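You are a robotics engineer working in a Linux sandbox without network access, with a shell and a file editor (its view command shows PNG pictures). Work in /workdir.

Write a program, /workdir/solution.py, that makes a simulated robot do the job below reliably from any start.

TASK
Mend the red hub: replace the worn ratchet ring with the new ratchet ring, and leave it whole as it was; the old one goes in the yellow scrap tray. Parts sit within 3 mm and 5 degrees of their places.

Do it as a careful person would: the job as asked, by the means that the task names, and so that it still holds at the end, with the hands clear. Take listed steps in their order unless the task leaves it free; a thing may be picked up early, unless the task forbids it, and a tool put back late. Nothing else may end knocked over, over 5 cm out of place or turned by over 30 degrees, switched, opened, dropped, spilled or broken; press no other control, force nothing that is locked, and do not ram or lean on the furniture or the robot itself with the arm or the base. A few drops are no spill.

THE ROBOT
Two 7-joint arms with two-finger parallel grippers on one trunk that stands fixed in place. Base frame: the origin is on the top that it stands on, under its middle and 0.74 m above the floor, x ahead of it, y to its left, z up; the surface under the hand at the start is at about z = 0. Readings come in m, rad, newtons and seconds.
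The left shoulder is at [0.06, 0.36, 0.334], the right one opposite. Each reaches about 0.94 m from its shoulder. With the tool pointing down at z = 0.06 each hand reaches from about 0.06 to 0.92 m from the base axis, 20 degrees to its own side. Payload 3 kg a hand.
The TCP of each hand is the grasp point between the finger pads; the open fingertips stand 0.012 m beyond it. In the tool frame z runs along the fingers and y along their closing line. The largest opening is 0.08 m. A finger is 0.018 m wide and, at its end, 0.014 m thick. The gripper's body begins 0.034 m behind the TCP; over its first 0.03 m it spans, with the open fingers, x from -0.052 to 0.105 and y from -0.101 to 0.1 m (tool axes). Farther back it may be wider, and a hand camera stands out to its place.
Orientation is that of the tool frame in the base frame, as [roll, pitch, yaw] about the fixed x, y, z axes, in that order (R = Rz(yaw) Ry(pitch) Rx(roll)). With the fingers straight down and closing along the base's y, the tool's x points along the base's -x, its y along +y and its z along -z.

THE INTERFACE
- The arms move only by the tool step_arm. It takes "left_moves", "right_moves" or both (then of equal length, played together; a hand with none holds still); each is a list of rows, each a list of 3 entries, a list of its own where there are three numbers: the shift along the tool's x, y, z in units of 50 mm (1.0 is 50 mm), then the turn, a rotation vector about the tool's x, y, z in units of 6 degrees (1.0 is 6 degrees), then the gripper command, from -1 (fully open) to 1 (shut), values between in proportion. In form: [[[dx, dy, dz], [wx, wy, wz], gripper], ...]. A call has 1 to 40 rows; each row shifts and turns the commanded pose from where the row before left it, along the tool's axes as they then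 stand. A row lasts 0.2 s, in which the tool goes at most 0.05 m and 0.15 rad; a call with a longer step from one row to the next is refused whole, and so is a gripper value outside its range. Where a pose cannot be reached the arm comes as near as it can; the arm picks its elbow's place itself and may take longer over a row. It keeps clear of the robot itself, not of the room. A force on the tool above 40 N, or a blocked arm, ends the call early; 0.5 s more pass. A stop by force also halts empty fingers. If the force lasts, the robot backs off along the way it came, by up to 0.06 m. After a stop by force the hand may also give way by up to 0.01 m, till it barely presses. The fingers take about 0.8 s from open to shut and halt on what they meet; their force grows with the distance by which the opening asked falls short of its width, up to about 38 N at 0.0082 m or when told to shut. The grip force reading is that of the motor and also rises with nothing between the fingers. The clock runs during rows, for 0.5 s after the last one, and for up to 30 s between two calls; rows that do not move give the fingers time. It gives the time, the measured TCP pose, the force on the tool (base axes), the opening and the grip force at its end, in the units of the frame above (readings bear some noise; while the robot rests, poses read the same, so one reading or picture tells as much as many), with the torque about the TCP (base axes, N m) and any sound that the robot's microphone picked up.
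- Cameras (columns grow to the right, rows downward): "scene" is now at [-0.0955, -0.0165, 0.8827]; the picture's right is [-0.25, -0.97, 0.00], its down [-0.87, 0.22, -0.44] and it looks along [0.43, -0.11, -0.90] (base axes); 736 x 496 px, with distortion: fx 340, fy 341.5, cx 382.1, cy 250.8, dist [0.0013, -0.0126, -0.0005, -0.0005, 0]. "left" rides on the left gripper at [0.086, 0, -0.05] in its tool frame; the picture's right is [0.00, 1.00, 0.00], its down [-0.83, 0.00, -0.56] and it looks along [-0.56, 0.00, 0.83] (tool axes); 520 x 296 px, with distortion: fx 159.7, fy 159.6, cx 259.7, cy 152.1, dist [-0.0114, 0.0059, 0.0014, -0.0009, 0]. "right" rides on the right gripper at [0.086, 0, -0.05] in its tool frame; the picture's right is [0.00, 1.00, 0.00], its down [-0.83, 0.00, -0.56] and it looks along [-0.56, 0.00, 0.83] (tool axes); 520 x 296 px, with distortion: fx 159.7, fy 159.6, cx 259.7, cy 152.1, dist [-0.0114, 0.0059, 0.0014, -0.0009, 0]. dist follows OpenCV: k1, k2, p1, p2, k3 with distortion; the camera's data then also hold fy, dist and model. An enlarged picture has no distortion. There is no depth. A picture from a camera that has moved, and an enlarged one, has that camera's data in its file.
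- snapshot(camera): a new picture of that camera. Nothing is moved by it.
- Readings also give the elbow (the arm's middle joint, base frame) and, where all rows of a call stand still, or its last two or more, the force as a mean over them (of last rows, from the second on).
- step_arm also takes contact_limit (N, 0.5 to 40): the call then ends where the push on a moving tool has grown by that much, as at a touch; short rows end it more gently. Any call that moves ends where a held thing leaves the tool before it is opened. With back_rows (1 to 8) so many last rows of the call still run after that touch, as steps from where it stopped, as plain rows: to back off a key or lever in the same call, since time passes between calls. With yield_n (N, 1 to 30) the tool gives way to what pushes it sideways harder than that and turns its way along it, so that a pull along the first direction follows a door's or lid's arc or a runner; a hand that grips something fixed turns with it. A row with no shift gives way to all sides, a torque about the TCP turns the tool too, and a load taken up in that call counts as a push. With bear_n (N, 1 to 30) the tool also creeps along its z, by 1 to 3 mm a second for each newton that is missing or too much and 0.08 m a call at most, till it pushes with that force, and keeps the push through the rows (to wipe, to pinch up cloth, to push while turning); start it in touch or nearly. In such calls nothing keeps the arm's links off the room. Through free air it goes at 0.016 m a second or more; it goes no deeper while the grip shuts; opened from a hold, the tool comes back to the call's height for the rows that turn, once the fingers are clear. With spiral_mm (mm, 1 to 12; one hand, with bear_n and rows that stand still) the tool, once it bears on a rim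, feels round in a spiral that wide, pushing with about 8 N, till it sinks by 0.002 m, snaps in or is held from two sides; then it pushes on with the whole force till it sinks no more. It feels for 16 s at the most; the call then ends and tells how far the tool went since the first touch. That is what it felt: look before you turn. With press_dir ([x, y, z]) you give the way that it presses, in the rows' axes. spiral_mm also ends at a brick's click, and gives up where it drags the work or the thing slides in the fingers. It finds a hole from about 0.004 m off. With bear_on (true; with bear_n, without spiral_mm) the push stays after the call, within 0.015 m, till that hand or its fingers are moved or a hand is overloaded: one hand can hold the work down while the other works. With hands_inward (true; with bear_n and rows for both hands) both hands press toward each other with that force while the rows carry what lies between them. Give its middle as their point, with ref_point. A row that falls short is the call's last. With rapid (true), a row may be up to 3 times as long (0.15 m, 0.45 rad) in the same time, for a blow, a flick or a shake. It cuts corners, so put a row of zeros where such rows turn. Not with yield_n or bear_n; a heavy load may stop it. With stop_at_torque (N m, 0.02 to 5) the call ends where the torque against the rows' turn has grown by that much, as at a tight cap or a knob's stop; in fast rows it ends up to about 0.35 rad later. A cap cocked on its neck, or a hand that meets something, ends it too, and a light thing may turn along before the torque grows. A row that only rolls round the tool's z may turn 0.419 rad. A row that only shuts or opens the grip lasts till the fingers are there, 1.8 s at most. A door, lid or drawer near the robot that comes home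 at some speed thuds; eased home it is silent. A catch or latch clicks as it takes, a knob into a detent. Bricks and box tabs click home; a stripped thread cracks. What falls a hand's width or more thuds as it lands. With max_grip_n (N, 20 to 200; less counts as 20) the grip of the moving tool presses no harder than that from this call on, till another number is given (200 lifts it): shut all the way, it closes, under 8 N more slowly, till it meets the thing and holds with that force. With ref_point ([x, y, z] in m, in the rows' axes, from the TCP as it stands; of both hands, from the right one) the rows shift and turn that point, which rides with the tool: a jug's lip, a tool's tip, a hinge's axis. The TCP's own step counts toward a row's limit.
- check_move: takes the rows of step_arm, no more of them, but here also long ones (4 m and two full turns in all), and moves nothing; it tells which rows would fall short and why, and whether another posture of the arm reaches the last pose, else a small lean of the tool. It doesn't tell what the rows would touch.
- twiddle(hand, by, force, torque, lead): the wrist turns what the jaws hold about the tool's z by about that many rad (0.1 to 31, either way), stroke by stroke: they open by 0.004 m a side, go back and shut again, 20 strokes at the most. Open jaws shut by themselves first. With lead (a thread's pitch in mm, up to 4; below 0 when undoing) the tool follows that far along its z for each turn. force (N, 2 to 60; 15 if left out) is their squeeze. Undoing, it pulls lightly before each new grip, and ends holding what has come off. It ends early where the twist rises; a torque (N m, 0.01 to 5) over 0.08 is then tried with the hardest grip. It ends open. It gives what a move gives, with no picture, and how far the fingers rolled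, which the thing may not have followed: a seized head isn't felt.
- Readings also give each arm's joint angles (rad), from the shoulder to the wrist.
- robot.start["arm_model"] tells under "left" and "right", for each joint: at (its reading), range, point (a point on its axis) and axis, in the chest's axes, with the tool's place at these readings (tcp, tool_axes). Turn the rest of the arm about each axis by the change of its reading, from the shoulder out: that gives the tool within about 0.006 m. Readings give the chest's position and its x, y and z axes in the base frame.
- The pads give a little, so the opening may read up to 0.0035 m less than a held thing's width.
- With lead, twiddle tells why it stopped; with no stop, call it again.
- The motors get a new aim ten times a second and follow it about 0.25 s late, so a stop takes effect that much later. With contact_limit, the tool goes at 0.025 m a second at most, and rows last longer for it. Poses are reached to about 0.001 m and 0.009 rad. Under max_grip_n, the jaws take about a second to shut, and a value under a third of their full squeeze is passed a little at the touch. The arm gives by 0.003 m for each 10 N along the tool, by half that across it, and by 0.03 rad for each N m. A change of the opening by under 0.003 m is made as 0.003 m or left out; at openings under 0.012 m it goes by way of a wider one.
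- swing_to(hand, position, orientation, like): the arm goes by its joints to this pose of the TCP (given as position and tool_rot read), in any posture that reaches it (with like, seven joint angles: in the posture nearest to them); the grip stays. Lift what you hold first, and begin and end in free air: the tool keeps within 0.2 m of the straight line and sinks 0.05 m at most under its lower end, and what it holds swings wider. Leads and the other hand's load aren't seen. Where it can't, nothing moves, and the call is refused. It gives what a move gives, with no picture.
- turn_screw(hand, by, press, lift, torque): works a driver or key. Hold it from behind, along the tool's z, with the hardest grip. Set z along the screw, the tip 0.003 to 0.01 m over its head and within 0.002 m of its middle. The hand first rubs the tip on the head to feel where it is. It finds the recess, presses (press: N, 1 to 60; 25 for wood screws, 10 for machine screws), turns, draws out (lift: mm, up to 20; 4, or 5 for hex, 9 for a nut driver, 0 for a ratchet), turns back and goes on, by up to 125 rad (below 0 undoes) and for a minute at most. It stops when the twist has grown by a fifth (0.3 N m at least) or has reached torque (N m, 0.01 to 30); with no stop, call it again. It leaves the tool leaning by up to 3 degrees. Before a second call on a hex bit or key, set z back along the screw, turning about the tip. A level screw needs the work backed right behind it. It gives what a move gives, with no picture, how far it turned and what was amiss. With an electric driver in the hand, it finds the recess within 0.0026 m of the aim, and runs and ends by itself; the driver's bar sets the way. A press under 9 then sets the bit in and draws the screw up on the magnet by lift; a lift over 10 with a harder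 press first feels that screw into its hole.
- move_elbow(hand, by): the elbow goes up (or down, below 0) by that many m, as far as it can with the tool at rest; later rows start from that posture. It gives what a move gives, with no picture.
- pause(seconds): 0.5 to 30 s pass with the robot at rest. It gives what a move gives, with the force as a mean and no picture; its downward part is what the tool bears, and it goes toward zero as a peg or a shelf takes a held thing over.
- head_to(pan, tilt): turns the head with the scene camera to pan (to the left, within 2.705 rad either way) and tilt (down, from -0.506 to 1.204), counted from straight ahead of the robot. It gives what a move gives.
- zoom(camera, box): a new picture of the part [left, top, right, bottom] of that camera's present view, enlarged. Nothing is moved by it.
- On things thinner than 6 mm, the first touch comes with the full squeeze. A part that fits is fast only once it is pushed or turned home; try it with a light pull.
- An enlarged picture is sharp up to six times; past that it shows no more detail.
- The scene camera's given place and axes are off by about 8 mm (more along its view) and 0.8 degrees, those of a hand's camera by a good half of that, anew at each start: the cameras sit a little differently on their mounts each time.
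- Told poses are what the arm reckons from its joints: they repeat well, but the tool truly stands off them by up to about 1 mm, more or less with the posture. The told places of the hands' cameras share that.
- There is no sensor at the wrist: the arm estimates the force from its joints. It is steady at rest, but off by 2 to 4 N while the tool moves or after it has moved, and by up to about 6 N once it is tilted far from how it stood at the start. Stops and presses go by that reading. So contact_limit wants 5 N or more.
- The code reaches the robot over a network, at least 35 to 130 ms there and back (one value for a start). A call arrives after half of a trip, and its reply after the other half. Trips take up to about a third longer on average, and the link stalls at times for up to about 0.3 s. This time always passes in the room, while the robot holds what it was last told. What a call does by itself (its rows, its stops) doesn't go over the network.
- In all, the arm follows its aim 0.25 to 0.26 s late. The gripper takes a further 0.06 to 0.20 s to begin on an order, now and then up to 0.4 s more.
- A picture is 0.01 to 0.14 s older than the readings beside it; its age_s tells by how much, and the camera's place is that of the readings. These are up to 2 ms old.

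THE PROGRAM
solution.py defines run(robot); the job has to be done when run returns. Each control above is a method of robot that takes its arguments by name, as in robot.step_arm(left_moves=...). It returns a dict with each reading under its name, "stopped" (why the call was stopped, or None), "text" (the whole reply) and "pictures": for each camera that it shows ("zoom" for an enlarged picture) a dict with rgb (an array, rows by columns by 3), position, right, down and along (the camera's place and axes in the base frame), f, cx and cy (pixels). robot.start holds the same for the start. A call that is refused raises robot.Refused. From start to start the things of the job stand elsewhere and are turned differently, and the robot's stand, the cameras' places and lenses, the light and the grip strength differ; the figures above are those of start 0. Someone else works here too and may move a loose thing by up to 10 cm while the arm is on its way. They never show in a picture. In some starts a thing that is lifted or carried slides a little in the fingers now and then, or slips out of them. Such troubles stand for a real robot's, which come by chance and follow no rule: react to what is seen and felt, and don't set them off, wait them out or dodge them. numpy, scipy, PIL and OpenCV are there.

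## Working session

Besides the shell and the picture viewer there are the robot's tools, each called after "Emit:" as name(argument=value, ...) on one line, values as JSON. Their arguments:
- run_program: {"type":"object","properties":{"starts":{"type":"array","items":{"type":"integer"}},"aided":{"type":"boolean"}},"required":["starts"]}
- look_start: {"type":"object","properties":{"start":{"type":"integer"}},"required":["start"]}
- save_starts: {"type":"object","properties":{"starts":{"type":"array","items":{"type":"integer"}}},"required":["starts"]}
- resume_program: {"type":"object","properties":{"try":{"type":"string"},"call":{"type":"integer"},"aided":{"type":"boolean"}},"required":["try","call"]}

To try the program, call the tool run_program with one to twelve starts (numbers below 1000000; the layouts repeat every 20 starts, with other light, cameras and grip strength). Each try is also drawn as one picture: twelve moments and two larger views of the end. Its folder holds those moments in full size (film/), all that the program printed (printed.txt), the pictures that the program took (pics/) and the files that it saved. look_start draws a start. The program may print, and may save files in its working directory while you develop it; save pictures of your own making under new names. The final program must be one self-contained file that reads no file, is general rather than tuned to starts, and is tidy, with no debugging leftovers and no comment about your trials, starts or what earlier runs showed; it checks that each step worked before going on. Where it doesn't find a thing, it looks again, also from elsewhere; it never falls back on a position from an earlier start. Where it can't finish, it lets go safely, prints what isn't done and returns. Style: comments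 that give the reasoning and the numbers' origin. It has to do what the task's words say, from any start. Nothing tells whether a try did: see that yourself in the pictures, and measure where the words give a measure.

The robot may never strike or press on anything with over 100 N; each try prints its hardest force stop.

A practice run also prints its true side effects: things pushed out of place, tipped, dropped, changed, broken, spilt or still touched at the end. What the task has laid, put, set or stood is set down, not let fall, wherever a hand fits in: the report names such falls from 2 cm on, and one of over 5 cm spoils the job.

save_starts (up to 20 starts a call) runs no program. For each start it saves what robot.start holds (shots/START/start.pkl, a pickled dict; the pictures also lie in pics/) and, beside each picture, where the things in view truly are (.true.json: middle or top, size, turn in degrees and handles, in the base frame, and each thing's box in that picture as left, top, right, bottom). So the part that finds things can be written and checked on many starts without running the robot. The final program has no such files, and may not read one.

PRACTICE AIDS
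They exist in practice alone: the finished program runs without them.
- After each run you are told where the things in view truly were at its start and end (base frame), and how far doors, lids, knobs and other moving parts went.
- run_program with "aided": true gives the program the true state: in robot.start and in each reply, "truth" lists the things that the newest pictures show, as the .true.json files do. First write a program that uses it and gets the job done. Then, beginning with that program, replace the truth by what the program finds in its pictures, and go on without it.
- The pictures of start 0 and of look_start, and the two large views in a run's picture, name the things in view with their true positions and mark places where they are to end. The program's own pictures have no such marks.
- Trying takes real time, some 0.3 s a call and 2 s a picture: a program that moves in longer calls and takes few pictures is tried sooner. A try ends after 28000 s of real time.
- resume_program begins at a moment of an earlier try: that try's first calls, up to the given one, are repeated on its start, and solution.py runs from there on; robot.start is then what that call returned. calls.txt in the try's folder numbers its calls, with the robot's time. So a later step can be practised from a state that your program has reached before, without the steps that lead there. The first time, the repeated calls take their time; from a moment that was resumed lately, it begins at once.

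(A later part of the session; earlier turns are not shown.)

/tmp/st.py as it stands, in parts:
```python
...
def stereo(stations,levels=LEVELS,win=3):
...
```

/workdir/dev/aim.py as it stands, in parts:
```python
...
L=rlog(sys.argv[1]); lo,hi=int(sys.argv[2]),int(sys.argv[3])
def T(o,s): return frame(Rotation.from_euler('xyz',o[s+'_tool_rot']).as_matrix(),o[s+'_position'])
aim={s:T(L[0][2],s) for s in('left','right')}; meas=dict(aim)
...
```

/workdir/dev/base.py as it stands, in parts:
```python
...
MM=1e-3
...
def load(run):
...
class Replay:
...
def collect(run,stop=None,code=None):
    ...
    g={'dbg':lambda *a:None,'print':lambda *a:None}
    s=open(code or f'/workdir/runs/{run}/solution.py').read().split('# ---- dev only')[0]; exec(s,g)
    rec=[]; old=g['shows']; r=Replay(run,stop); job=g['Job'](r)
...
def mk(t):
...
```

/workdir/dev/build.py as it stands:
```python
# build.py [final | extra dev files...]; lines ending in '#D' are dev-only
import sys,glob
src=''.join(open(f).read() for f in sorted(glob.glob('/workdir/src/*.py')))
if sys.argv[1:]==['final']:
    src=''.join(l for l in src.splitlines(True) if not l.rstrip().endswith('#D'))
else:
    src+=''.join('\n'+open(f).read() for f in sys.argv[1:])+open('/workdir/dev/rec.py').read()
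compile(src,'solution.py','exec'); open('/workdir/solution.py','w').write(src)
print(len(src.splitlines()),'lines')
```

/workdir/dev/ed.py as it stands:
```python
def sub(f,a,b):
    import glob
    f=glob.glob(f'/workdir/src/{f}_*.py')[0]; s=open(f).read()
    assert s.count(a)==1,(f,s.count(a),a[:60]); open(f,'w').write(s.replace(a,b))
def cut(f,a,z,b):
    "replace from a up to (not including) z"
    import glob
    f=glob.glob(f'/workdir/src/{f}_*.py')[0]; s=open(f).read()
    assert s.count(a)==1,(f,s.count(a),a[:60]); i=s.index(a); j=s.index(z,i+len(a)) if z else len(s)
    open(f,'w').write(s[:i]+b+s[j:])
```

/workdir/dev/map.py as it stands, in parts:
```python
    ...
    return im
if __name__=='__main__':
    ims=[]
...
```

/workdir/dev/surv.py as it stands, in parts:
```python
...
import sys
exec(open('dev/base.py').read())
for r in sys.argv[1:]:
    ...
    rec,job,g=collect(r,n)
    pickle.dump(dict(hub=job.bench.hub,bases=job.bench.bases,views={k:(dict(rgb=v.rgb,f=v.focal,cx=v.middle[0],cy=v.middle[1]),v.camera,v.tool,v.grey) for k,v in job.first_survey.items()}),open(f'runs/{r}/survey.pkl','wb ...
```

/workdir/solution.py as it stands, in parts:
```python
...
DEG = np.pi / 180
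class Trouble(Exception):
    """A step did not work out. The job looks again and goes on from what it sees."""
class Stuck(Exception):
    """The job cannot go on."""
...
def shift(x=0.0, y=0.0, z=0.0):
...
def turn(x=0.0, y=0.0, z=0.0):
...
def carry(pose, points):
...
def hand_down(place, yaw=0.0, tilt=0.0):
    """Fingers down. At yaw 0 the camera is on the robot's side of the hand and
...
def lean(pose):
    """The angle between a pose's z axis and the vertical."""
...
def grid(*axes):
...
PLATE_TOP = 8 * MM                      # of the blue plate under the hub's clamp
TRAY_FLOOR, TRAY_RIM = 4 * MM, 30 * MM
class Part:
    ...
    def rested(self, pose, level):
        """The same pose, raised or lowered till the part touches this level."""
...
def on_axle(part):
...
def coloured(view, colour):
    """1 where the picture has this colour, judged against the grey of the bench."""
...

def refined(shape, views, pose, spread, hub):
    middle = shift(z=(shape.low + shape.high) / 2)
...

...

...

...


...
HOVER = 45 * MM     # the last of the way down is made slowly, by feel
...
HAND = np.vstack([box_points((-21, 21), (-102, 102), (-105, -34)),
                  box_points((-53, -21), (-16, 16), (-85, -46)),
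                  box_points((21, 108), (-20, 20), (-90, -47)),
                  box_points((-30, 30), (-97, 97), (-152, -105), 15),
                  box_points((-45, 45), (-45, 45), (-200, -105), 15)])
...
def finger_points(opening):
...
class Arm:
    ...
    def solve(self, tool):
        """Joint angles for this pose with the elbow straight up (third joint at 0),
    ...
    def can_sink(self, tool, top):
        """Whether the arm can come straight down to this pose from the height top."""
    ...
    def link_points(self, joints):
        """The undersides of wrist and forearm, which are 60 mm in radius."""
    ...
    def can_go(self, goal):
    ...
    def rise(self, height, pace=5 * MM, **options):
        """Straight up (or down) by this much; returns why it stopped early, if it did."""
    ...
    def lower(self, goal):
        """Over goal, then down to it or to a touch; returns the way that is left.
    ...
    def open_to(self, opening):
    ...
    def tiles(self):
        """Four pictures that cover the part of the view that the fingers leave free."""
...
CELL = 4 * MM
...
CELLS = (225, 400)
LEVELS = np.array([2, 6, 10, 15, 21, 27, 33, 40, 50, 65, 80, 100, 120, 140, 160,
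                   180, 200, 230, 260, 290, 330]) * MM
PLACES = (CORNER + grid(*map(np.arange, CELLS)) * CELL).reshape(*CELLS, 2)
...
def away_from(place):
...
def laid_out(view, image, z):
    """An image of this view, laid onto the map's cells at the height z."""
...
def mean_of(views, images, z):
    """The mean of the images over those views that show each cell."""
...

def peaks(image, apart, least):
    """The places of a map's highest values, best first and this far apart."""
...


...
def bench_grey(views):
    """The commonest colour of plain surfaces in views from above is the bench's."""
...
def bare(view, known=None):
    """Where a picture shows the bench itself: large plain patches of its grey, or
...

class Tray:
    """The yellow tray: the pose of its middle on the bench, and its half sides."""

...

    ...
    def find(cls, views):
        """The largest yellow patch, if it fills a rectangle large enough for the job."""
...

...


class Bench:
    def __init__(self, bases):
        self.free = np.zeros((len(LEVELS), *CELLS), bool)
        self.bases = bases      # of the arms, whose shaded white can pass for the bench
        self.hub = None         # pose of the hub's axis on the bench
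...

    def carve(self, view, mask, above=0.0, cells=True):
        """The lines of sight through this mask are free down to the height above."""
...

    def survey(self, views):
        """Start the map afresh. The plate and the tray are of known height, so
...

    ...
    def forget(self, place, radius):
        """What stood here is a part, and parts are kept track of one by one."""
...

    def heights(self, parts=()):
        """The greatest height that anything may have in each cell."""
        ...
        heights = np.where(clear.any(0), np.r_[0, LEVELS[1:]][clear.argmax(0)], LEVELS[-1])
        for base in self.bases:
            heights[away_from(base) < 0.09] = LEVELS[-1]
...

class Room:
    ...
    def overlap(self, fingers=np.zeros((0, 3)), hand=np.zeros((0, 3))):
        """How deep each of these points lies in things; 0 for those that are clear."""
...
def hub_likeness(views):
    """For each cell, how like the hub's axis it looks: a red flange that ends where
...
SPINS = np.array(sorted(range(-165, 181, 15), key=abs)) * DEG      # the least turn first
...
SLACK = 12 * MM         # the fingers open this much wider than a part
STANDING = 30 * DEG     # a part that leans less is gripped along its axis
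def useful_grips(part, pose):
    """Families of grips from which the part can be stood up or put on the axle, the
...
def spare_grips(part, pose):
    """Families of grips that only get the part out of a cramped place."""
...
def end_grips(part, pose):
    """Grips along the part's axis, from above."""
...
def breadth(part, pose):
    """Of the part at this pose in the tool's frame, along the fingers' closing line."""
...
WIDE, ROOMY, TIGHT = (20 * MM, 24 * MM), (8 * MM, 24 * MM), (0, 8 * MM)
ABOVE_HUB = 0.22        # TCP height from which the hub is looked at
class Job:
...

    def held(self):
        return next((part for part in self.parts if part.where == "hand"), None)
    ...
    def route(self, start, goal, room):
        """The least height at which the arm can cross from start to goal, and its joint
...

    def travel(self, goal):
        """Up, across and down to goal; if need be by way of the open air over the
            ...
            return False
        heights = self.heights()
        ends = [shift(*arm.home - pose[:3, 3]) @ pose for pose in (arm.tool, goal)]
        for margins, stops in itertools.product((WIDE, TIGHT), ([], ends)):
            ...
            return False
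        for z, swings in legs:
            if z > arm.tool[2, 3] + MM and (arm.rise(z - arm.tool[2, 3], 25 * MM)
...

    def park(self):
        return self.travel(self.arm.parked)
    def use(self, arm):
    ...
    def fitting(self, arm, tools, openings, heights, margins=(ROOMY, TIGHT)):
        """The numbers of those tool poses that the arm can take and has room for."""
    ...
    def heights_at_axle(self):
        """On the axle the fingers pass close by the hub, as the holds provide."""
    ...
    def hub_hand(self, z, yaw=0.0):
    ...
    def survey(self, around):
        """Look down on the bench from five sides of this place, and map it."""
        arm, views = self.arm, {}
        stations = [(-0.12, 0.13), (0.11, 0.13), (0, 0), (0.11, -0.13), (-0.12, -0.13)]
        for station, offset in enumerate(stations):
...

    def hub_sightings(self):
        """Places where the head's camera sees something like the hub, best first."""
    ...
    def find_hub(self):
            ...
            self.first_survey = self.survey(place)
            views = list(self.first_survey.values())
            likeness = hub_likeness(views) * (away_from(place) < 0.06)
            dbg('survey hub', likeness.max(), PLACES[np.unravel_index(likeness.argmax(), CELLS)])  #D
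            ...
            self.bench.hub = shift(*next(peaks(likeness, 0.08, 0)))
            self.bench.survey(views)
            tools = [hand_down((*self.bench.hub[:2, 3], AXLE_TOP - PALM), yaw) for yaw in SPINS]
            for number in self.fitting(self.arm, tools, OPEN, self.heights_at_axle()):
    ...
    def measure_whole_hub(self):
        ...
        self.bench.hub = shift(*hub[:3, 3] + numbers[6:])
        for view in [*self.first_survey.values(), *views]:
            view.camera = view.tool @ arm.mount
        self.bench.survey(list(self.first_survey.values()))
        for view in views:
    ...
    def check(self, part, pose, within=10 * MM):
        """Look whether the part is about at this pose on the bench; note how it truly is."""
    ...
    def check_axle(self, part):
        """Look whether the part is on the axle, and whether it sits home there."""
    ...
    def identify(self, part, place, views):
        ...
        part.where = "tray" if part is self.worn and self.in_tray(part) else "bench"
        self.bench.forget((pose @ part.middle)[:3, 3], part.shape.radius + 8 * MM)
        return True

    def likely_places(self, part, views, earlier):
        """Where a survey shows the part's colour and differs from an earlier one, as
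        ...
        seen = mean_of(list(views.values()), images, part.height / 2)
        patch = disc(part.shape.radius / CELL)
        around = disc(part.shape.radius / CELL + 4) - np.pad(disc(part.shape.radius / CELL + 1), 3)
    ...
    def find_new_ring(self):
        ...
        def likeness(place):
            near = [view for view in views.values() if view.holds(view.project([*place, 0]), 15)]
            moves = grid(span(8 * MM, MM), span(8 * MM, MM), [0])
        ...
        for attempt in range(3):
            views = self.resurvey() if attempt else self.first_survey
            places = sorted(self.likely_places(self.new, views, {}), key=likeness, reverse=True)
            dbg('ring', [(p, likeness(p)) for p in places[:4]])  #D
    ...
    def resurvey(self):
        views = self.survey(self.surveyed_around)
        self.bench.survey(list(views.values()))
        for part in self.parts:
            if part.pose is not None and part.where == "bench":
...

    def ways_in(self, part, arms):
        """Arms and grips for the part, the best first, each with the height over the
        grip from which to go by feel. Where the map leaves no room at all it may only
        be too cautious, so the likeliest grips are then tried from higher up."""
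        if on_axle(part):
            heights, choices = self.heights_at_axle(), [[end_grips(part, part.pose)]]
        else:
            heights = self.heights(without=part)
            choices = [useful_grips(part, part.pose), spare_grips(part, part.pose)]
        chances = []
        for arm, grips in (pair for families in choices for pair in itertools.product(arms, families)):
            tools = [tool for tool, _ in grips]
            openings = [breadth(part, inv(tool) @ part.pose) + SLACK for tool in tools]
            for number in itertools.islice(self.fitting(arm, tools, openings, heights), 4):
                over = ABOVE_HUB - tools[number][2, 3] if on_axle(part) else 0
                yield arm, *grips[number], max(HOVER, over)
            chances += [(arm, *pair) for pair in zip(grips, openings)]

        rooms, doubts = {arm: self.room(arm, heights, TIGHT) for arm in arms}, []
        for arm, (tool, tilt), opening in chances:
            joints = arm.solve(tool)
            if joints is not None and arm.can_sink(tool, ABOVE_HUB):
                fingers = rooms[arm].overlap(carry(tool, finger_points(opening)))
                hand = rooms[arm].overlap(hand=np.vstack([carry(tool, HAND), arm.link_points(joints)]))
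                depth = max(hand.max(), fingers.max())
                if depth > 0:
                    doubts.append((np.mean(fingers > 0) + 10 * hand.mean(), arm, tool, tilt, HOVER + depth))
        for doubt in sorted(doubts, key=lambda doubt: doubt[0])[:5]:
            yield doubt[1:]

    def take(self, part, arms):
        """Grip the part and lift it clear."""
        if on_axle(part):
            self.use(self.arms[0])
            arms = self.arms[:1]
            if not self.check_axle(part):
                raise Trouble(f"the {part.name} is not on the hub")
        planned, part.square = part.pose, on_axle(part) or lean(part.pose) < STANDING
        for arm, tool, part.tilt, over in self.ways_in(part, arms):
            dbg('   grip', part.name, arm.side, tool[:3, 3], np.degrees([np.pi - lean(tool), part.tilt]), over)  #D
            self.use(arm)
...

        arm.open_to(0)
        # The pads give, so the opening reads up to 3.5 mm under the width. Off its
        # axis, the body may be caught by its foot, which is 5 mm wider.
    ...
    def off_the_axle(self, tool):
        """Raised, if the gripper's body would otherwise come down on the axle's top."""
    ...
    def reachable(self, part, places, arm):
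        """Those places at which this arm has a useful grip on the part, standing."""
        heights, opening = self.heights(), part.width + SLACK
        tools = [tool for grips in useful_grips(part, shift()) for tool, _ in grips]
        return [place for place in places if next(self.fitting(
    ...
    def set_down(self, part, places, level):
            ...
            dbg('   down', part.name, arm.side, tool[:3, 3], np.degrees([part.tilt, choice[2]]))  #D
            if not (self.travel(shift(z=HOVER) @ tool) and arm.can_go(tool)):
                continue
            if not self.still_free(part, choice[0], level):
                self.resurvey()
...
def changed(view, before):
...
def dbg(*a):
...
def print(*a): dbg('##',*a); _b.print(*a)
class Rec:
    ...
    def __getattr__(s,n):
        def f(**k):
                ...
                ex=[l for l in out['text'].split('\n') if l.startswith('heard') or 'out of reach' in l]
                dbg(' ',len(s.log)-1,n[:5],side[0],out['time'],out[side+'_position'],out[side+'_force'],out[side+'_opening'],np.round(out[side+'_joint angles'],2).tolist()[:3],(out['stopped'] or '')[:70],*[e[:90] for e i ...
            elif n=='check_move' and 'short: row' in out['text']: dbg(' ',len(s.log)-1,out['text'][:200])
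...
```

View /workdir/m.png

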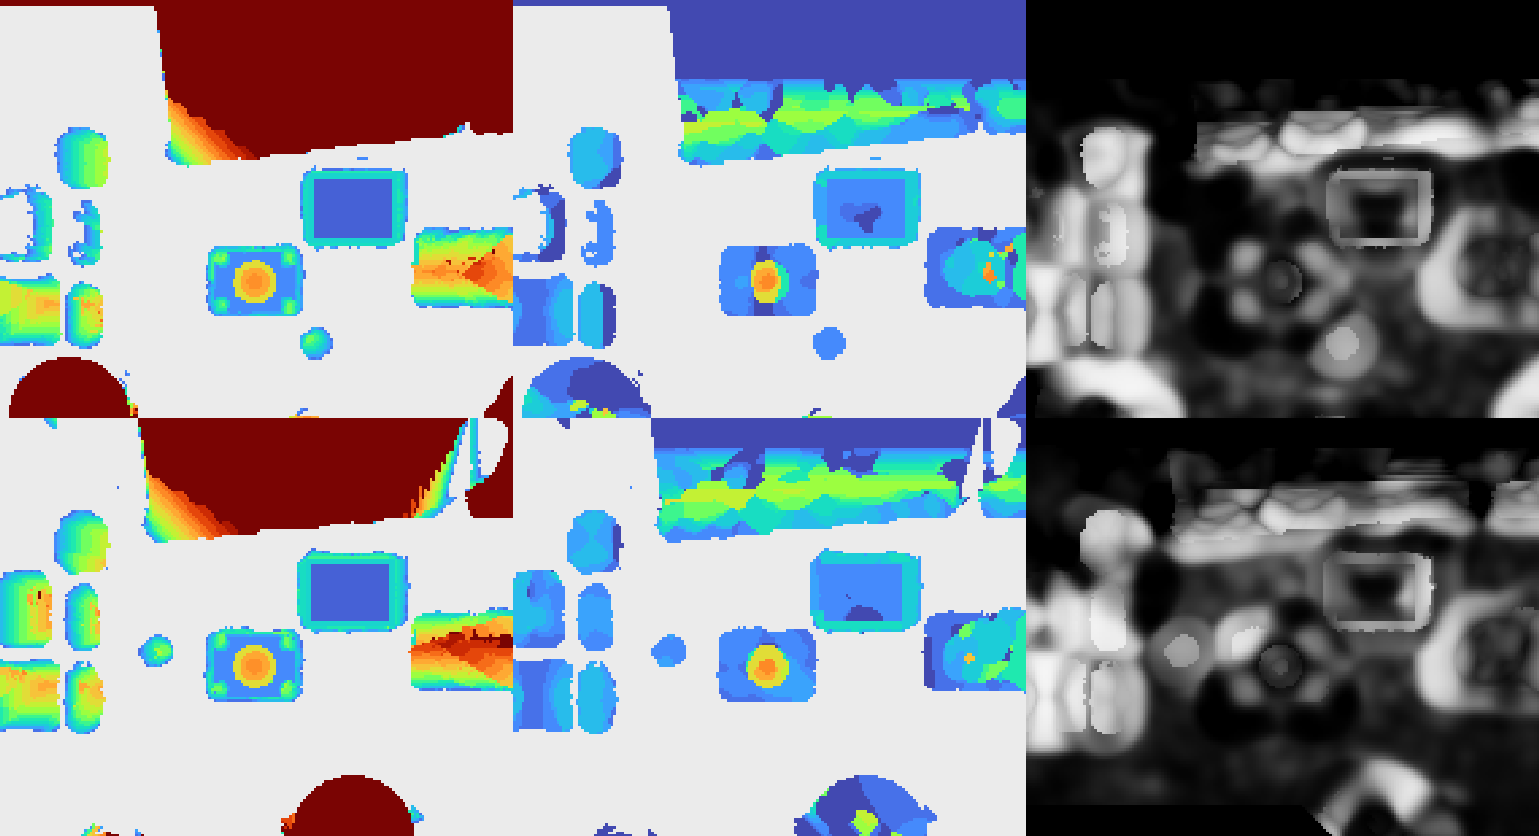

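```bash
cd /workdir && cat > /tmp/e.py <<'E'
exec(open('dev/ed.py').read())
sub('f','''class Tray:''','''def stereo(stations):
    """For each level and cell, how well the fine detail round it matches between the
    stations' pictures: up to 1 where a surface lies there, about 0 elsewhere."""
    def detail(view):
        fine, coarse = (cv2.GaussianBlur(view.smooth, (0, 0), blur) for blur in (1.2, 5))
        return np.dstack([fine - coarse, np.ones(fine.shape[:2])])

    def around(image):
        return cv2.GaussianBlur(image.astype(np.float32), (0, 0), 12 * MM / CELL)

    stations = [[(view, detail(view)) for view in views] for views in stations]
    matches = []
    for z in LEVELS:
        laid = np.array([sum(laid_out(*pair, z) for pair in station) for station in stations])
        seen = laid[..., 3:] > 0.99
        laid, count = laid[..., :3] / np.maximum(laid[..., 3:], 1) * seen, seen.sum((0, 3))
        own = (laid ** 2).sum((0, 3))
        shared = (laid.sum(0) ** 2).sum(2) - own
        matches.append(around(shared) / (around(own * (count - 1)) + 2e-4) * (count > 2))
    return np.array(matches)


class Tray:''')
sub('f','''        self.bases = bases ''','''        self.matched = np.full(CELLS, LEVELS[-1])       # heights by stereo, where it is clear
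        self.bases = bases ''')
cut('f','    def survey(self, views):','    def refine','''    def survey(self, stations):
        """Start the map afresh. The plate and the tray are of known height, so
        their colours tell of free space too (near them: leaflets have colours also)."""
        views = views_of(stations)
        self.free[:] = False
        self.tray = Tray.find(views)
        for view in views:
            self.carve(view, bare(view))
            self.carve(view, coloured(view, "blue"), PLATE_TOP, away_from(self.hub[:3, 3]) < 0.1)
            if self.tray:
                self.carve(view, coloured(view, "gold"), TRAY_RIM, self.tray.depth(PLACES) > -0.03)
        # Carving leaves a steep roof over flat things. Stereo shows their true tops;
        # the highest level that matches at all well counts, with 8 mm to spare.
        matches = stereo(stations.values()) * (LEVELS[:, None, None] <= self.heights() + 10 * MM)
        best = matches.max(0)
        tops = (LEVELS[:, None, None] * (matches > 0.5 * best)).max(0)
        self.matched = np.where(best > 0.35, tops + 8 * MM, LEVELS[-1])

''')
cut('f','    def heights(self, parts=()):','        for base in self.bases','''    def heights(self, parts=(), likely=False):
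        """The greatest height that anything may have in each cell, or else the likely one."""
        # Things stand on the bench: what floats over two free levels is only unseen.
        clear = self.free[:-1] & self.free[1:]
        heights = np.where(clear.any(0), np.r_[0, LEVELS[1:]][clear.argmax(0)], LEVELS[-1])
        if likely:
            heights = np.minimum(heights, self.matched)
''')
sub('f','''def peaks(''','''def views_of(stations):
    return [view for views in stations.values() for view in views]


def peaks(''')
cut('h','    def heights(self','    def held','''    def heights(self, without=None, likely=False):
        return self.bench.heights([part for part in self.parts if part is not without
                                   and part.pose is not None and not on_axle(part)], likely)

''')
cut('h','        arm, views = self.arm, {}\n        stations','    def hub_sightings','''        arm, stations = self.arm, {}
        for offset in (-0.12, 0.13), (0.11, 0.13), (0, 0), (0.11, -0.13), (-0.12, -0.13):
            # At a tilt of 18 degrees the tiles reach from the robot's feet to the leaflets.
            for yaw in SPINS[::3]:
                tool = hand_down((*(around + offset), 0.48), yaw, 18 * DEG) @ shift(-0.086, 0, 0.05)
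                if self.travel(tool):
                    stations[offset, yaw] = arm.tiles()
                    break
        if not stations:
            raise Stuck("the arm cannot get over the bench")
        arm.grey = bench_grey(views_of(stations))
        for view in views_of(stations):
            view.grey = arm.grey
        return stations

''')
sub('h','''            views = list(self.first_survey.values())
            likeness = hub_likeness(views) *''','''            likeness = hub_likeness(views_of(self.first_survey)) *''')
sub('h','            self.bench.survey(views)\n','            self.bench.survey(self.first_survey)\n')
sub('h','[*self.first_survey.values(), *views]','views_of(self.first_survey) + views')
sub('h','self.bench.survey(list(self.first_survey.values()))','self.bench.survey(self.first_survey)')
cut('h','    def likely_places','        patch = disc','''    def likely_places(self, part, stations, earlier):
        """Where a survey shows the part's colour and differs from an earlier one, as
        much else on the bench is grey or black."""
        images = [coloured(view, part.colour) * (changed(view, earlier[key][tile]) if key in earlier else 1)
                  for key, views in stations.items() for tile, view in enumerate(views)]
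        seen = mean_of(views_of(stations), images, part.height / 2)
''')
sub('h','near = [view for view in views.values() if','near = [view for view in views_of(stations) if')
sub('h','views = self.resurvey() if attempt','stations = self.resurvey() if attempt')
sub('h','self.likely_places(self.new, views, {})','self.likely_places(self.new, stations, {})')
cut('h','        views = self.survey(self.surveyed_around)','        for part in self.parts:','''        self.use(self.arm or self.arms[0])
        stations = self.survey(self.surveyed_around)
        self.bench.survey(stations)
''')
sub('h','''        self.use(self.arm or self.arms[0])
''','')
sub('h','''part.shape.radius + 8 * MM)
        return views
''','''part.shape.radius + 8 * MM)
        return stations
''')
sub('h','''        heights = self.heights()
        heights[away_from(self.bench.hub[:3, 3]) < 0.033] = 0.108''','''        heights = self.heights()
        heights[away_from(self.bench.hub[:3, 3]) < 0.033] = 0.108''')
sub('h','''    def park(self):''','''    def approach(self, tool, opening, part):
        """To the height HOVER over this grip on the bench: quickly as far as it is
        sure to be clear, and from there on by feel."""
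        arm, hover = self.arm, shift(z=HOVER) @ tool
        joints = arm.solve(hover)
        depth = self.room(arm, self.heights(without=part), TIGHT).overlap(
            carry(hover, finger_points(opening)),
            np.vstack([carry(hover, HAND), arm.link_points(joints)])).max()
        over = depth + 25 * MM if depth else 0
        if not (self.travel(shift(z=over) @ hover) and arm.can_go(tool)):
            return False
        if self.held() is None:
            arm.open_to(opening)
        if over and arm.lower(hover) > 3 * MM:
            arm.rise(HOVER)
            return False
        return True

    def park(self):''')
cut('i','    def ways_in','        arm.open_to(0)\n        # The pads give','''    def ways_in(self, part, arms):
        """Arms and grips for the part, the best first. Where the map leaves no room
        at all it may only be too cautious, so the least cramped grips come last."""
        if on_axle(part):
            heights, choices = self.heights_at_axle(), [[end_grips(part, part.pose)]]
        else:
            heights = self.heights(without=part, likely=True)
            choices = [useful_grips(part, part.pose), spare_grips(part, part.pose)]
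        chances = []
        for arm, grips in (pair for families in choices for pair in itertools.product(arms, families)):
            tools = [tool for tool, _ in grips]
            openings = [breadth(part, inv(tool) @ part.pose) + SLACK for tool in tools]
            for number in itertools.islice(self.fitting(arm, tools, openings, heights), 4):
                yield arm, *grips[number]
            chances += [(arm, *pair) for pair in zip(grips, openings)]

        rooms, doubts = {arm: self.room(arm, heights, TIGHT) for arm in arms}, []
        for arm, (tool, tilt), opening in chances:
            joints = arm.solve(tool)
            if joints is not None:
                fingers = rooms[arm].overlap(carry(tool, finger_points(opening)))
                hand = rooms[arm].overlap(hand=np.vstack([carry(tool, HAND), arm.link_points(joints)]))
                if 0 < max(hand.max(), fingers.max()) < LEVELS[-1] and arm.can_sink(tool, ABOVE_HUB):
                    doubts.append((np.mean(fingers > 0) + 10 * hand.mean(), arm, tool, tilt))
        for doubt in sorted(doubts, key=lambda doubt: doubt[0])[:8]:
            yield doubt[1:]

    def take(self, part, arms):
        """Grip the part and lift it clear."""
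        if on_axle(part):
            self.use(self.arms[0])
            arms = self.arms[:1]
            if not self.check_axle(part):
                raise Trouble(f"the {part.name} is not on the hub")
        planned, part.square = part.pose, on_axle(part) or lean(part.pose) < STANDING
        for arm, tool, part.tilt in self.ways_in(part, arms):
            dbg('   grip', part.name, arm.side, tool[:3, 3], np.degrees([np.pi - lean(tool), part.tilt]))  #D
            self.use(arm)
            widest = breadth(part, inv(tool) @ planned)
            if on_axle(part):
                if not (self.travel(shift(z=ABOVE_HUB - tool[2, 3]) @ tool) and arm.can_go(tool)):
                    continue
                arm.open_to(widest + SLACK)
            elif not self.approach(tool, widest + SLACK, part):
                continue
            elif not self.check(part, part.pose):
                raise Trouble(f"the {part.name} is no longer where it was")
            if arm.lower(self.off_the_axle(part.pose @ inv(planned) @ tool)) < 2 * MM:
                break
            arm.rise(HOVER)
            part.pose = planned
        else:
            raise Stuck(f"the {part.name} lies where no hand can grip it")

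''')
sub('i','''        heights, opening = self.heights(), part.width + SLACK
        tools = [tool for grips''','''        heights, opening = self.heights(likely=True), part.width + SLACK
        tools = [tool for grips''')
sub('i','''            heights = self.heights()
            for tip in''','''            heights = self.heights(likely=True)
            for tip in''')
sub('i','''            if not (self.travel(shift(z=HOVER) @ tool) and arm.can_go(tool)):
                continue
            if not self.still_free''','''            if not self.approach(tool, part.width + SLACK, part):
                continue
            if not self.still_free''')
E
python3 /tmp/e.py && python3 dev/build.py && cat > dev/plan.py <<'E'
# plan.py RUN...: with the present code, the first way in for a part at each place (from the saved first survey)
import sys,os,time
exec(open('dev/base.py').read())
def port(r):
    S=pickle.load(open(f'runs/{r}/survey.pkl','rb'))
    g={'dbg':lambda *a:None}; exec(open('solution.py').read().split('# ---- dev only')[0],g)
    job=g['Job'](Replay(r)); job.bench.hub=S['hub']; job.wall=S['hub'][0,3]+.38; st={}
    for k,t in S['views'].items(): st.setdefault(k[:-1],[]).append(mk(t))
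    job.bench.survey(st); job.first_survey=st
    job.arms.sort(key=lambda a:abs(norm(S['hub'][:2,3]-a.shoulder[:2])-.5)); job.arm=job.arms[0]
    p=job.likely_places(job.new,st,{}); p=min(p[:6],key=lambda p:norm(p-S['hub'][:2,3])); job.bench.forget(p,.025)
    return job,g
def put(job,arm,tool):
    job.readings[arm.side+'_position']=tool[:3,3]; job.readings[arm.side+'_tool_rot']=Rotation.from_matrix(tool[:3,:3]).as_euler('xyz'); job.readings[arm.side+'_opening']=.042; job.arm=arm
class Got(Exception): pass
def can_approach(job,g,arm,tool,part):
    put(job,arm,arm.parked if arm is not job.arms[0] else job.hub_hand(.22)); over=[]
    def travel(goal):
        over.append(goal[2,3]-tool[2,3]); raise Got(job.way_to(goal) is not None)
    job.travel=travel
    try: job.approach(tool,part.width+.012,part)
    except Got as e: return e.args[0],over[0]
def base(job,g,k=4):
    H=job.heights(likely=True)
    im=cv2.applyColorMap(np.clip(255*(H/.33)**.5,0,255).astype('uint8'),cv2.COLORMAP_TURBO)[...,::-1].copy(); im[H==0]=235
    return cv2.resize(im,None,fx=k,fy=k,interpolation=cv2.INTER_NEAREST)[::-1,::-1].copy()
if __name__=='__main__':
    name=os.environ.get('PART','new'); tip=float(os.environ.get('TIP',0)); r=sys.argv[1]
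    job,g=port(r); part=getattr(job,name); part.where='bench'
    im=base(job,g); H=job.heights(); hub=job.bench.hub[:2,3]; t=time.time(); stat={}
    px=lambda p:(int(im.shape[1]-((p[1]+.8)/.004+.5)*4),int(im.shape[0]-((p[0]+.1)/.004+.5)*4))
    rng=np.random.default_rng(0); Hd=cv2.dilate(H,g['disc'](part.shape.radius/.004)); d=float(os.environ.get('D',.04))
    for p in grid(np.arange(.09,.55,d),np.arange(hub[1]-.24,hub[1]+.28,d)):
        if Hd[g['cell_of'](p)]>.012: continue
        part.pose=part.rested(shift(*p)@turn(z=rng.uniform(0,7))@turn(y=np.radians(tip))@inv(part.middle),0); lab='X'; n=0
        for arm,tool,tilt in job.ways_in(part,job.arms):
            n+=1; ok,over=can_approach(job,g,arm,tool,part)
            if ok:
                doubt=next(job.fitting(arm,[tool],part.width+.012,job.heights(without=part,likely=True)),-1)<0
                lab=('m' if arm is job.arms[0] else 'o')+'%d'%round(np.degrees(tilt))+('?' if doubt else '')
                if tip and abs(np.degrees(np.pi-lean(tool))-abs(np.degrees(tilt)))<1: lab='c'+lab
                break
            if n>6: lab='T'; break
        if lab=='X' and n: lab='T'
        u,v=px(p); cv2.putText(im,lab,(u-14,v+4),0,.38,(255,0,0) if lab[-1] in 'XT?' else (0,110,0) if lab[0]=='m' else (0,0,255),1)
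        k=lab if lab in 'XT' else '?' if lab[-1]=='?' else lab[0]; stat[k]=stat.get(k,0)+1
    print(r,stat,round(time.time()-t)); u,v=px(hub)
    cv2.imwrite(os.environ.get('OUT','m.png'),im[v-290:v+230,u-350:u+350,::-1])
E
cat > /tmp/e.py <<'E'
exec(open('dev/ed.py').read())
cut('h','    def travel(self, goal):','        for z, swings in legs:','''    def way_to(self, goal):
        """The routes to goal: direct, or else by way of the open air over the bench's
        middle, or else passing closer to things. None if there is no way."""
        arm = self.arm
        if arm.solve(goal) is not None:
            heights = self.heights()
            ends = [shift(*arm.home - pose[:3, 3]) @ pose for pose in (arm.tool, goal)]
            for margins, stops in itertools.product((WIDE, TIGHT), ([], ends)):
                room, poses = self.room(arm, heights, margins), [arm.tool, *stops, goal]
                legs = [self.route(*pair, room) for pair in zip(poses, poses[1:])]
                if all(legs):
                    return legs
        return None

    def travel(self, goal):
        """Up, across and down to goal. False if the arm does not get there."""
        arm, legs = self.arm, self.way_to(goal)
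        if legs is None:
            return False
''')
E
python3 /tmp/e.py && python3 dev/build.py && cat > /tmp/p.sh <<'E'
cd /workdir; export OMP_NUM_THREADS=1 OPENBLAS_NUM_THREADS=1
OUT=/tmp/m1.png python3 dev/plan.py $1 & OUT=/tmp/m2.png python3 dev/plan.py $2; wait
python3 -c "
import cv2,numpy as np; cv2.imwrite('m.png',np.hstack([cv2.imread('/tmp/m1.png'),cv2.imread('/tmp/m2.png')]))"
E
bash /tmp/p.sh 014_start5 014_start8
```

```text
1780 lines
1784 lines
014_start5 {'o': 8, '?': 21, 'm': 50, 'X': 3} 65
014_start8 {'?': 27, 'm': 42, 'X': 14} 70
```

View /workdir/m.png

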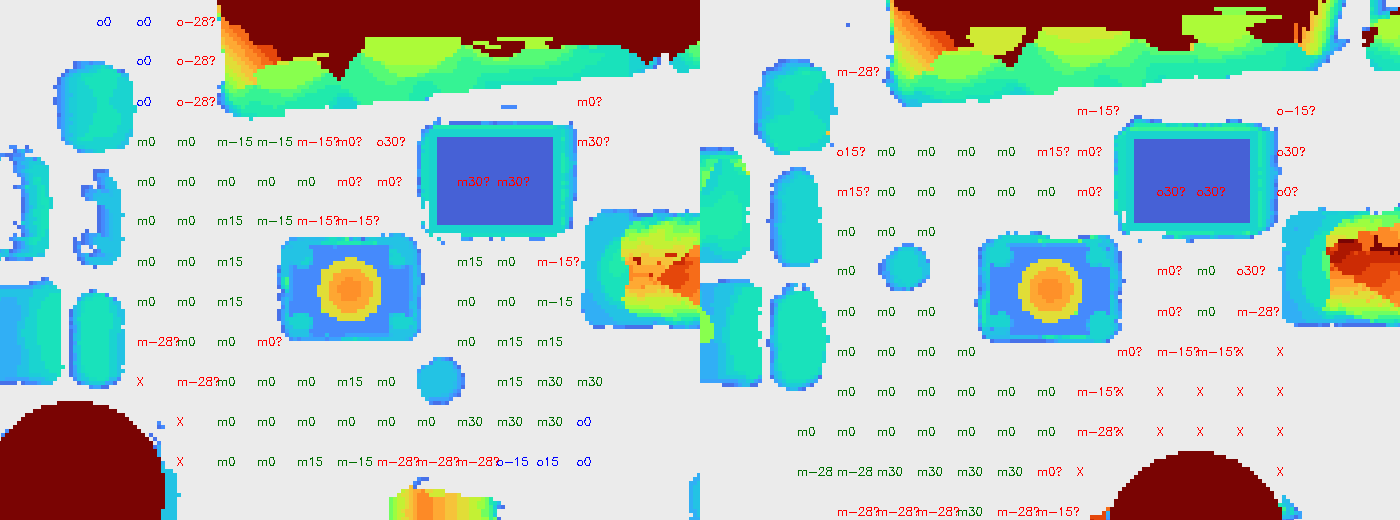

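```bash
cd /workdir && cat > /tmp/a.py <<'E'
import os
exec(open('dev/plan.py').read().split("if __name__")[0])
job,g=port('014_start8'); arm=job.arms[1]; hd=g['hand_down']
for r in (.13,.16,.19,.22,.25,.28):
    for tilt,yaw in ((0,0),(15,0),(30,0),(45,0),(-15,180),(-28,180)):
        J=[arm.solve(hd((.06+r,-.36,z),np.radians(yaw),np.radians(tilt))) for z in (.015,.06,.12,.18,.24,.3,.36)]
        print(r,tilt,' '.join('  - ' if j is None else '%.2f'%j[3] for j in J),end=' | ' if tilt!=-28 else '\n') if tilt in(0,30,45,-28) else 0
E
python3 /tmp/a.py
```

```text
0.13 0   -    -    -    -    -    -    -  | 0.13 30   -    -    -    -    -  2.93 2.78 | 0.13 45   -    -    -    -    -  2.84 2.71 | 0.13 -28   -    -    -    -    -    -  2.79
0.16 0   -    -    -    -    -    -    -  | 0.16 30   -    -    -    -    -  2.87 2.73 | 0.16 45 2.87 2.91   -  2.92 2.86 2.77 2.64 | 0.16 -28   -    -    -    -    -  2.89 2.74
0.19 0   -    -    -    -    -    -  2.91 | 0.19 30   -    -    -    -  2.91 2.80 2.67 | 0.19 45 2.78 2.82 2.85 2.83 2.78 2.69 2.57 | 0.19 -28   -    -    -    -  2.93 2.82 2.68
0.22 0   -    -    -    -    -    -  2.87 | 0.22 30 2.88 2.91 2.93 2.90 2.83 2.73 2.60 | 0.22 45 2.69 2.73 2.75 2.74 2.69 2.61 2.50 | 0.22 -28 2.90   -    -  2.92 2.85 2.75 2.62
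0.25 0   -    -    -    -    -    -  2.82 | 0.25 30 2.79 2.82 2.84 2.81 2.75 2.65 2.53 | 0.25 45 2.60 2.64 2.66 2.64 2.60 2.52 2.41 | 0.25 -28 2.81 2.85 2.86 2.83 2.77 2.67 2.55
0.28 0   -    -    -    -    -  2.90 2.76 | 0.28 30 2.70 2.73 2.74 2.72 2.66 2.57 2.46 | 0.28 45 2.51 2.54 2.56 2.55 2.50 2.43 2.33 | 0.28 -28 2.72 2.76 2.77 2.74 2.68 2.59 2.48
```

Emit:
run_program(starts=[4,5,8,17])

```text
start 4: the program ran to its end; ended at 466 s after 326 calls; force stops 0; side effects: none; picture: runs/015_start4/film.png
truly, at the start (base frame, m): new ratchet ring middle [0.403, -0.209, 0.005], turned -114.0 degrees; black freehub body middle [0.26, -0.215, 0.14], turned -90.0 degrees; axle end cap middle [0.26, -0.215, 0.168], turned -90.0 degrees; scrap top [0.37, -0.36, 0.004], turned -90.0 degrees; twenty-one-tooth sprocket middle [0.282, -0.525, 0.054], turned 180.0 degrees; sprocket cluster middle [0.28, -0.606, 0.072], turned 90.0 degrees; seventeen-tooth sprocket middle [0.281, -0.485, 0.046], turned 180.0 degrees; fifteen-tooth sprocket middle [0.28, -0.564, 0.042], turned -90.0 degrees; nineteen-tooth sprocket middle [0.282, -0.645, 0.05], turned 180.0 degrees; hub service leaflet middle [0.56, -0.235, 0.133], turned -84.0 degrees; bike computer middle [0.44, 0.04, 0.009], turned -90.0 degrees; sprocket holder middle [0.28, -0.565, 0.019], turned -90.0 degrees; yellow scrap tray middle [0.37, -0.36, 0.015], turned -90.0 degrees; short silver riser middle [0.33, 0.04, 0.005], turned -90.0 degrees; grey arm pad middle [0.34, 0.127, 0.011], turned -90.0 degrees
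truly, at the end (base frame, m): new ratchet ring middle [0.26, -0.215, 0.124], turned -144.0 degrees; black freehub body middle [0.26, -0.215, 0.14], turned -90.0 degrees; axle end cap middle [0.26, -0.215, 0.168], turned -91.0 degrees; worn ratchet ring middle [0.368, -0.361, 0.009], turned -90.0 degrees; scrap top [0.37, -0.36, 0.004], turned -90.0 degrees; yellow scrap tray middle [0.37, -0.36, 0.015], turned -90.0 degrees; hub service leaflet middle [0.56, -0.235, 0.133], turned -84.0 degrees; sprocket holder middle [0.28, -0.565, 0.019], turned -90.0 degrees; sprocket cluster middle [0.28, -0.606, 0.072], turned 90.0 degrees; nineteen-tooth sprocket middle [0.282, -0.645, 0.05], turned 180.0 degrees; bike computer middle [0.44, 0.04, 0.009], turned -90.0 degrees; tall red riser middle [0.21, 0.04, 0.01], turned -90.0 degrees; cassette leaflet middle [0.584, -0.755, 0.133], turned -90.0 degrees
Not done: the left arm cannot get out of the way.

start 5: the program ran to its end; ended at 349 s after 320 calls; force stops 0; side effects: none; picture: runs/015_start5/film.png
truly, at the start (base frame, m): new ratchet ring middle [0.168, -0.006, 0.005], turned 180.0 degrees; black freehub body middle [0.26, 0.085, 0.14], turned -90.0 degrees; axle end cap middle [0.26, 0.085, 0.168], turned -90.0 degrees; scrap top [0.37, -0.06, 0.004], turned -90.0 degrees; hub service leaflet middle [0.557, 0.004, 0.133], turned -83.0 degrees; yellow scrap tray middle [0.37, -0.06, 0.015], turned -90.0 degrees; seventeen-tooth sprocket middle [0.281, -0.185, 0.046], turned 180.0 degrees; twenty-one-tooth sprocket middle [0.282, -0.225, 0.054], turned 180.0 degrees; bike computer middle [0.44, 0.34, 0.009], turned -90.0 degrees; sprocket cluster middle [0.28, -0.306, 0.072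], turned 90.0 degrees; fifteen-tooth sprocket middle [0.28, -0.264, 0.042], turned -90.0 degrees
truly, at the end (base frame, m): new ratchet ring middle [0.168, -0.006, 0.005], turned 180.0 degrees; black freehub body middle [0.26, 0.085, 0.14], turned -92.0 degrees; axle end cap middle [0.274, -0.205, 0.021], turned -70.0 degrees; scrap top [0.37, -0.06, 0.004], turned -90.0 degrees
the part slipped out of the fingers
looking for the end cap
the fingers missed the end cap
looking for the end cap
the end cap was not found
looking for the end cap
the fingers missed the end cap
looking for the end cap
the fingers missed the end cap
looking for the end cap
Not done: the end cap lies where no hand can grip it.

start 8: the program ran to its end; ended at 514 s after 330 calls; force stops 0; side effects: none; picture: runs/015_start8/film.png
truly, at the start (base frame, m): new ratchet ring middle [0.331, -0.07, 0.005], turned -160.0 degrees; black freehub body middle [0.31, -0.215, 0.14], turned -90.0 degrees; axle end cap middle [0.31, -0.215, 0.168], turned -90.0 degrees; scrap top [0.42, -0.36, 0.004], turned -90.0 degrees; twenty-one-tooth sprocket middle [0.332, -0.525, 0.054], turned 180.0 degrees; seventeen-tooth sprocket middle [0.331, -0.485, 0.046], turned 180.0 degrees; sprocket cluster middle [0.33, -0.606, 0.072], turned 90.0 degrees; fifteen-tooth sprocket middle [0.33, -0.564, 0.042], turned -90.0 degrees; nineteen-tooth sprocket middle [0.332, -0.645, 0.05], turned 180.0 degrees; sprocket holder middle [0.33, -0.565, 0.019], turned -90.0 degrees; yellow scrap tray middle [0.42, -0.36, 0.015], turned -90.0 degrees; hub service leaflet middle [0.615, -0.271, 0.133], turned -85.0 degrees; bike computer middle [0.49, 0.04, 0.009], turned -90.0 degrees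; short silver riser middle [0.38, 0.04, 0.005], turned -90.0 degrees
truly, at the end (base frame, m): black freehub body middle [0.31, -0.215, 0.14], turned -90.0 degrees; axle end cap middle [0.31, -0.215, 0.168], turned -90.0 degrees; worn ratchet ring middle [0.416, -0.336, 0.009], turned -135.0 degrees; scrap top [0.42, -0.36, 0.004], turned -90.0 degrees; yellow scrap tray middle [0.42, -0.36, 0.015], turned -90.0 degrees; seventeen-tooth sprocket middle [0.331, -0.485, 0.046], turned 180.0 degrees; hub service leaflet middle [0.615, -0.271, 0.133], turned -85.0 degrees; twenty-one-tooth sprocket middle [0.332, -0.525, 0.054], turned 180.0 degrees; sprocket holder middle [0.33, -0.565, 0.019], turned -90.0 degrees; sprocket cluster middle [0.33, -0.606, 0.072], turned 90.0 degrees; nineteen-tooth sprocket middle [0.332, -0.645, 0.05], turned 180.0 degrees; short silver riser middle [0.38, 0.04, 0.005], turned -90.0 degrees; bike computer middle [0.49, 0.04, 0.009], turned -90.0 degrees; tall red riser middle [0.26, 0.04, 0.01], turned -90.0 degrees
Not done: the left arm cannot get out of the way.

start 17: the program ran to its end; ended at 108 s after 119 calls; force stops 0; side effects: none; picture: runs/015_start17/film.png
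truly, at the start (base frame, m): new ratchet ring middle [0.205, -0.152, 0.005], turned 124.0 degrees; black freehub body middle [0.31, -0.265, 0.14], turned -90.0 degrees; axle end cap middle [0.31, -0.265, 0.168], turned -90.0 degrees; scrap top [0.42, -0.41, 0.004], turned -90.0 degrees; seventeen-tooth sprocket middle [0.331, -0.535, 0.046], turned 180.0 degrees; yellow scrap tray middle [0.42, -0.41, 0.015], turned -90.0 degrees; twenty-one-tooth sprocket middle [0.332, -0.575, 0.054], turned 180.0 degrees; hub service leaflet middle [0.618, -0.316, 0.133], turned -91.0 degrees; fifteen-tooth sprocket middle [0.33, -0.614, 0.042], turned -90.0 degrees; sprocket cluster middle [0.33, -0.656, 0.072], turned 90.0 degrees; sprocket holder middle [0.33, -0.615, 0.019], turned -90.0 degrees; bike computer middle [0.49, -0.01, 0.009], turned -90.0 degrees
truly, at the end (base frame, m): new ratchet ring middle [0.205, -0.152, 0.005], turned 124.0 degrees; black freehub body middle [0.31, -0.265, 0.14], turned -90.0 degrees; axle end cap middle [0.31, -0.265, 0.168], turned -90.0 degrees; scrap top [0.42, -0.41, 0.004], turned -90.0 degrees
Not done: the right arm has met something on its way.
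```

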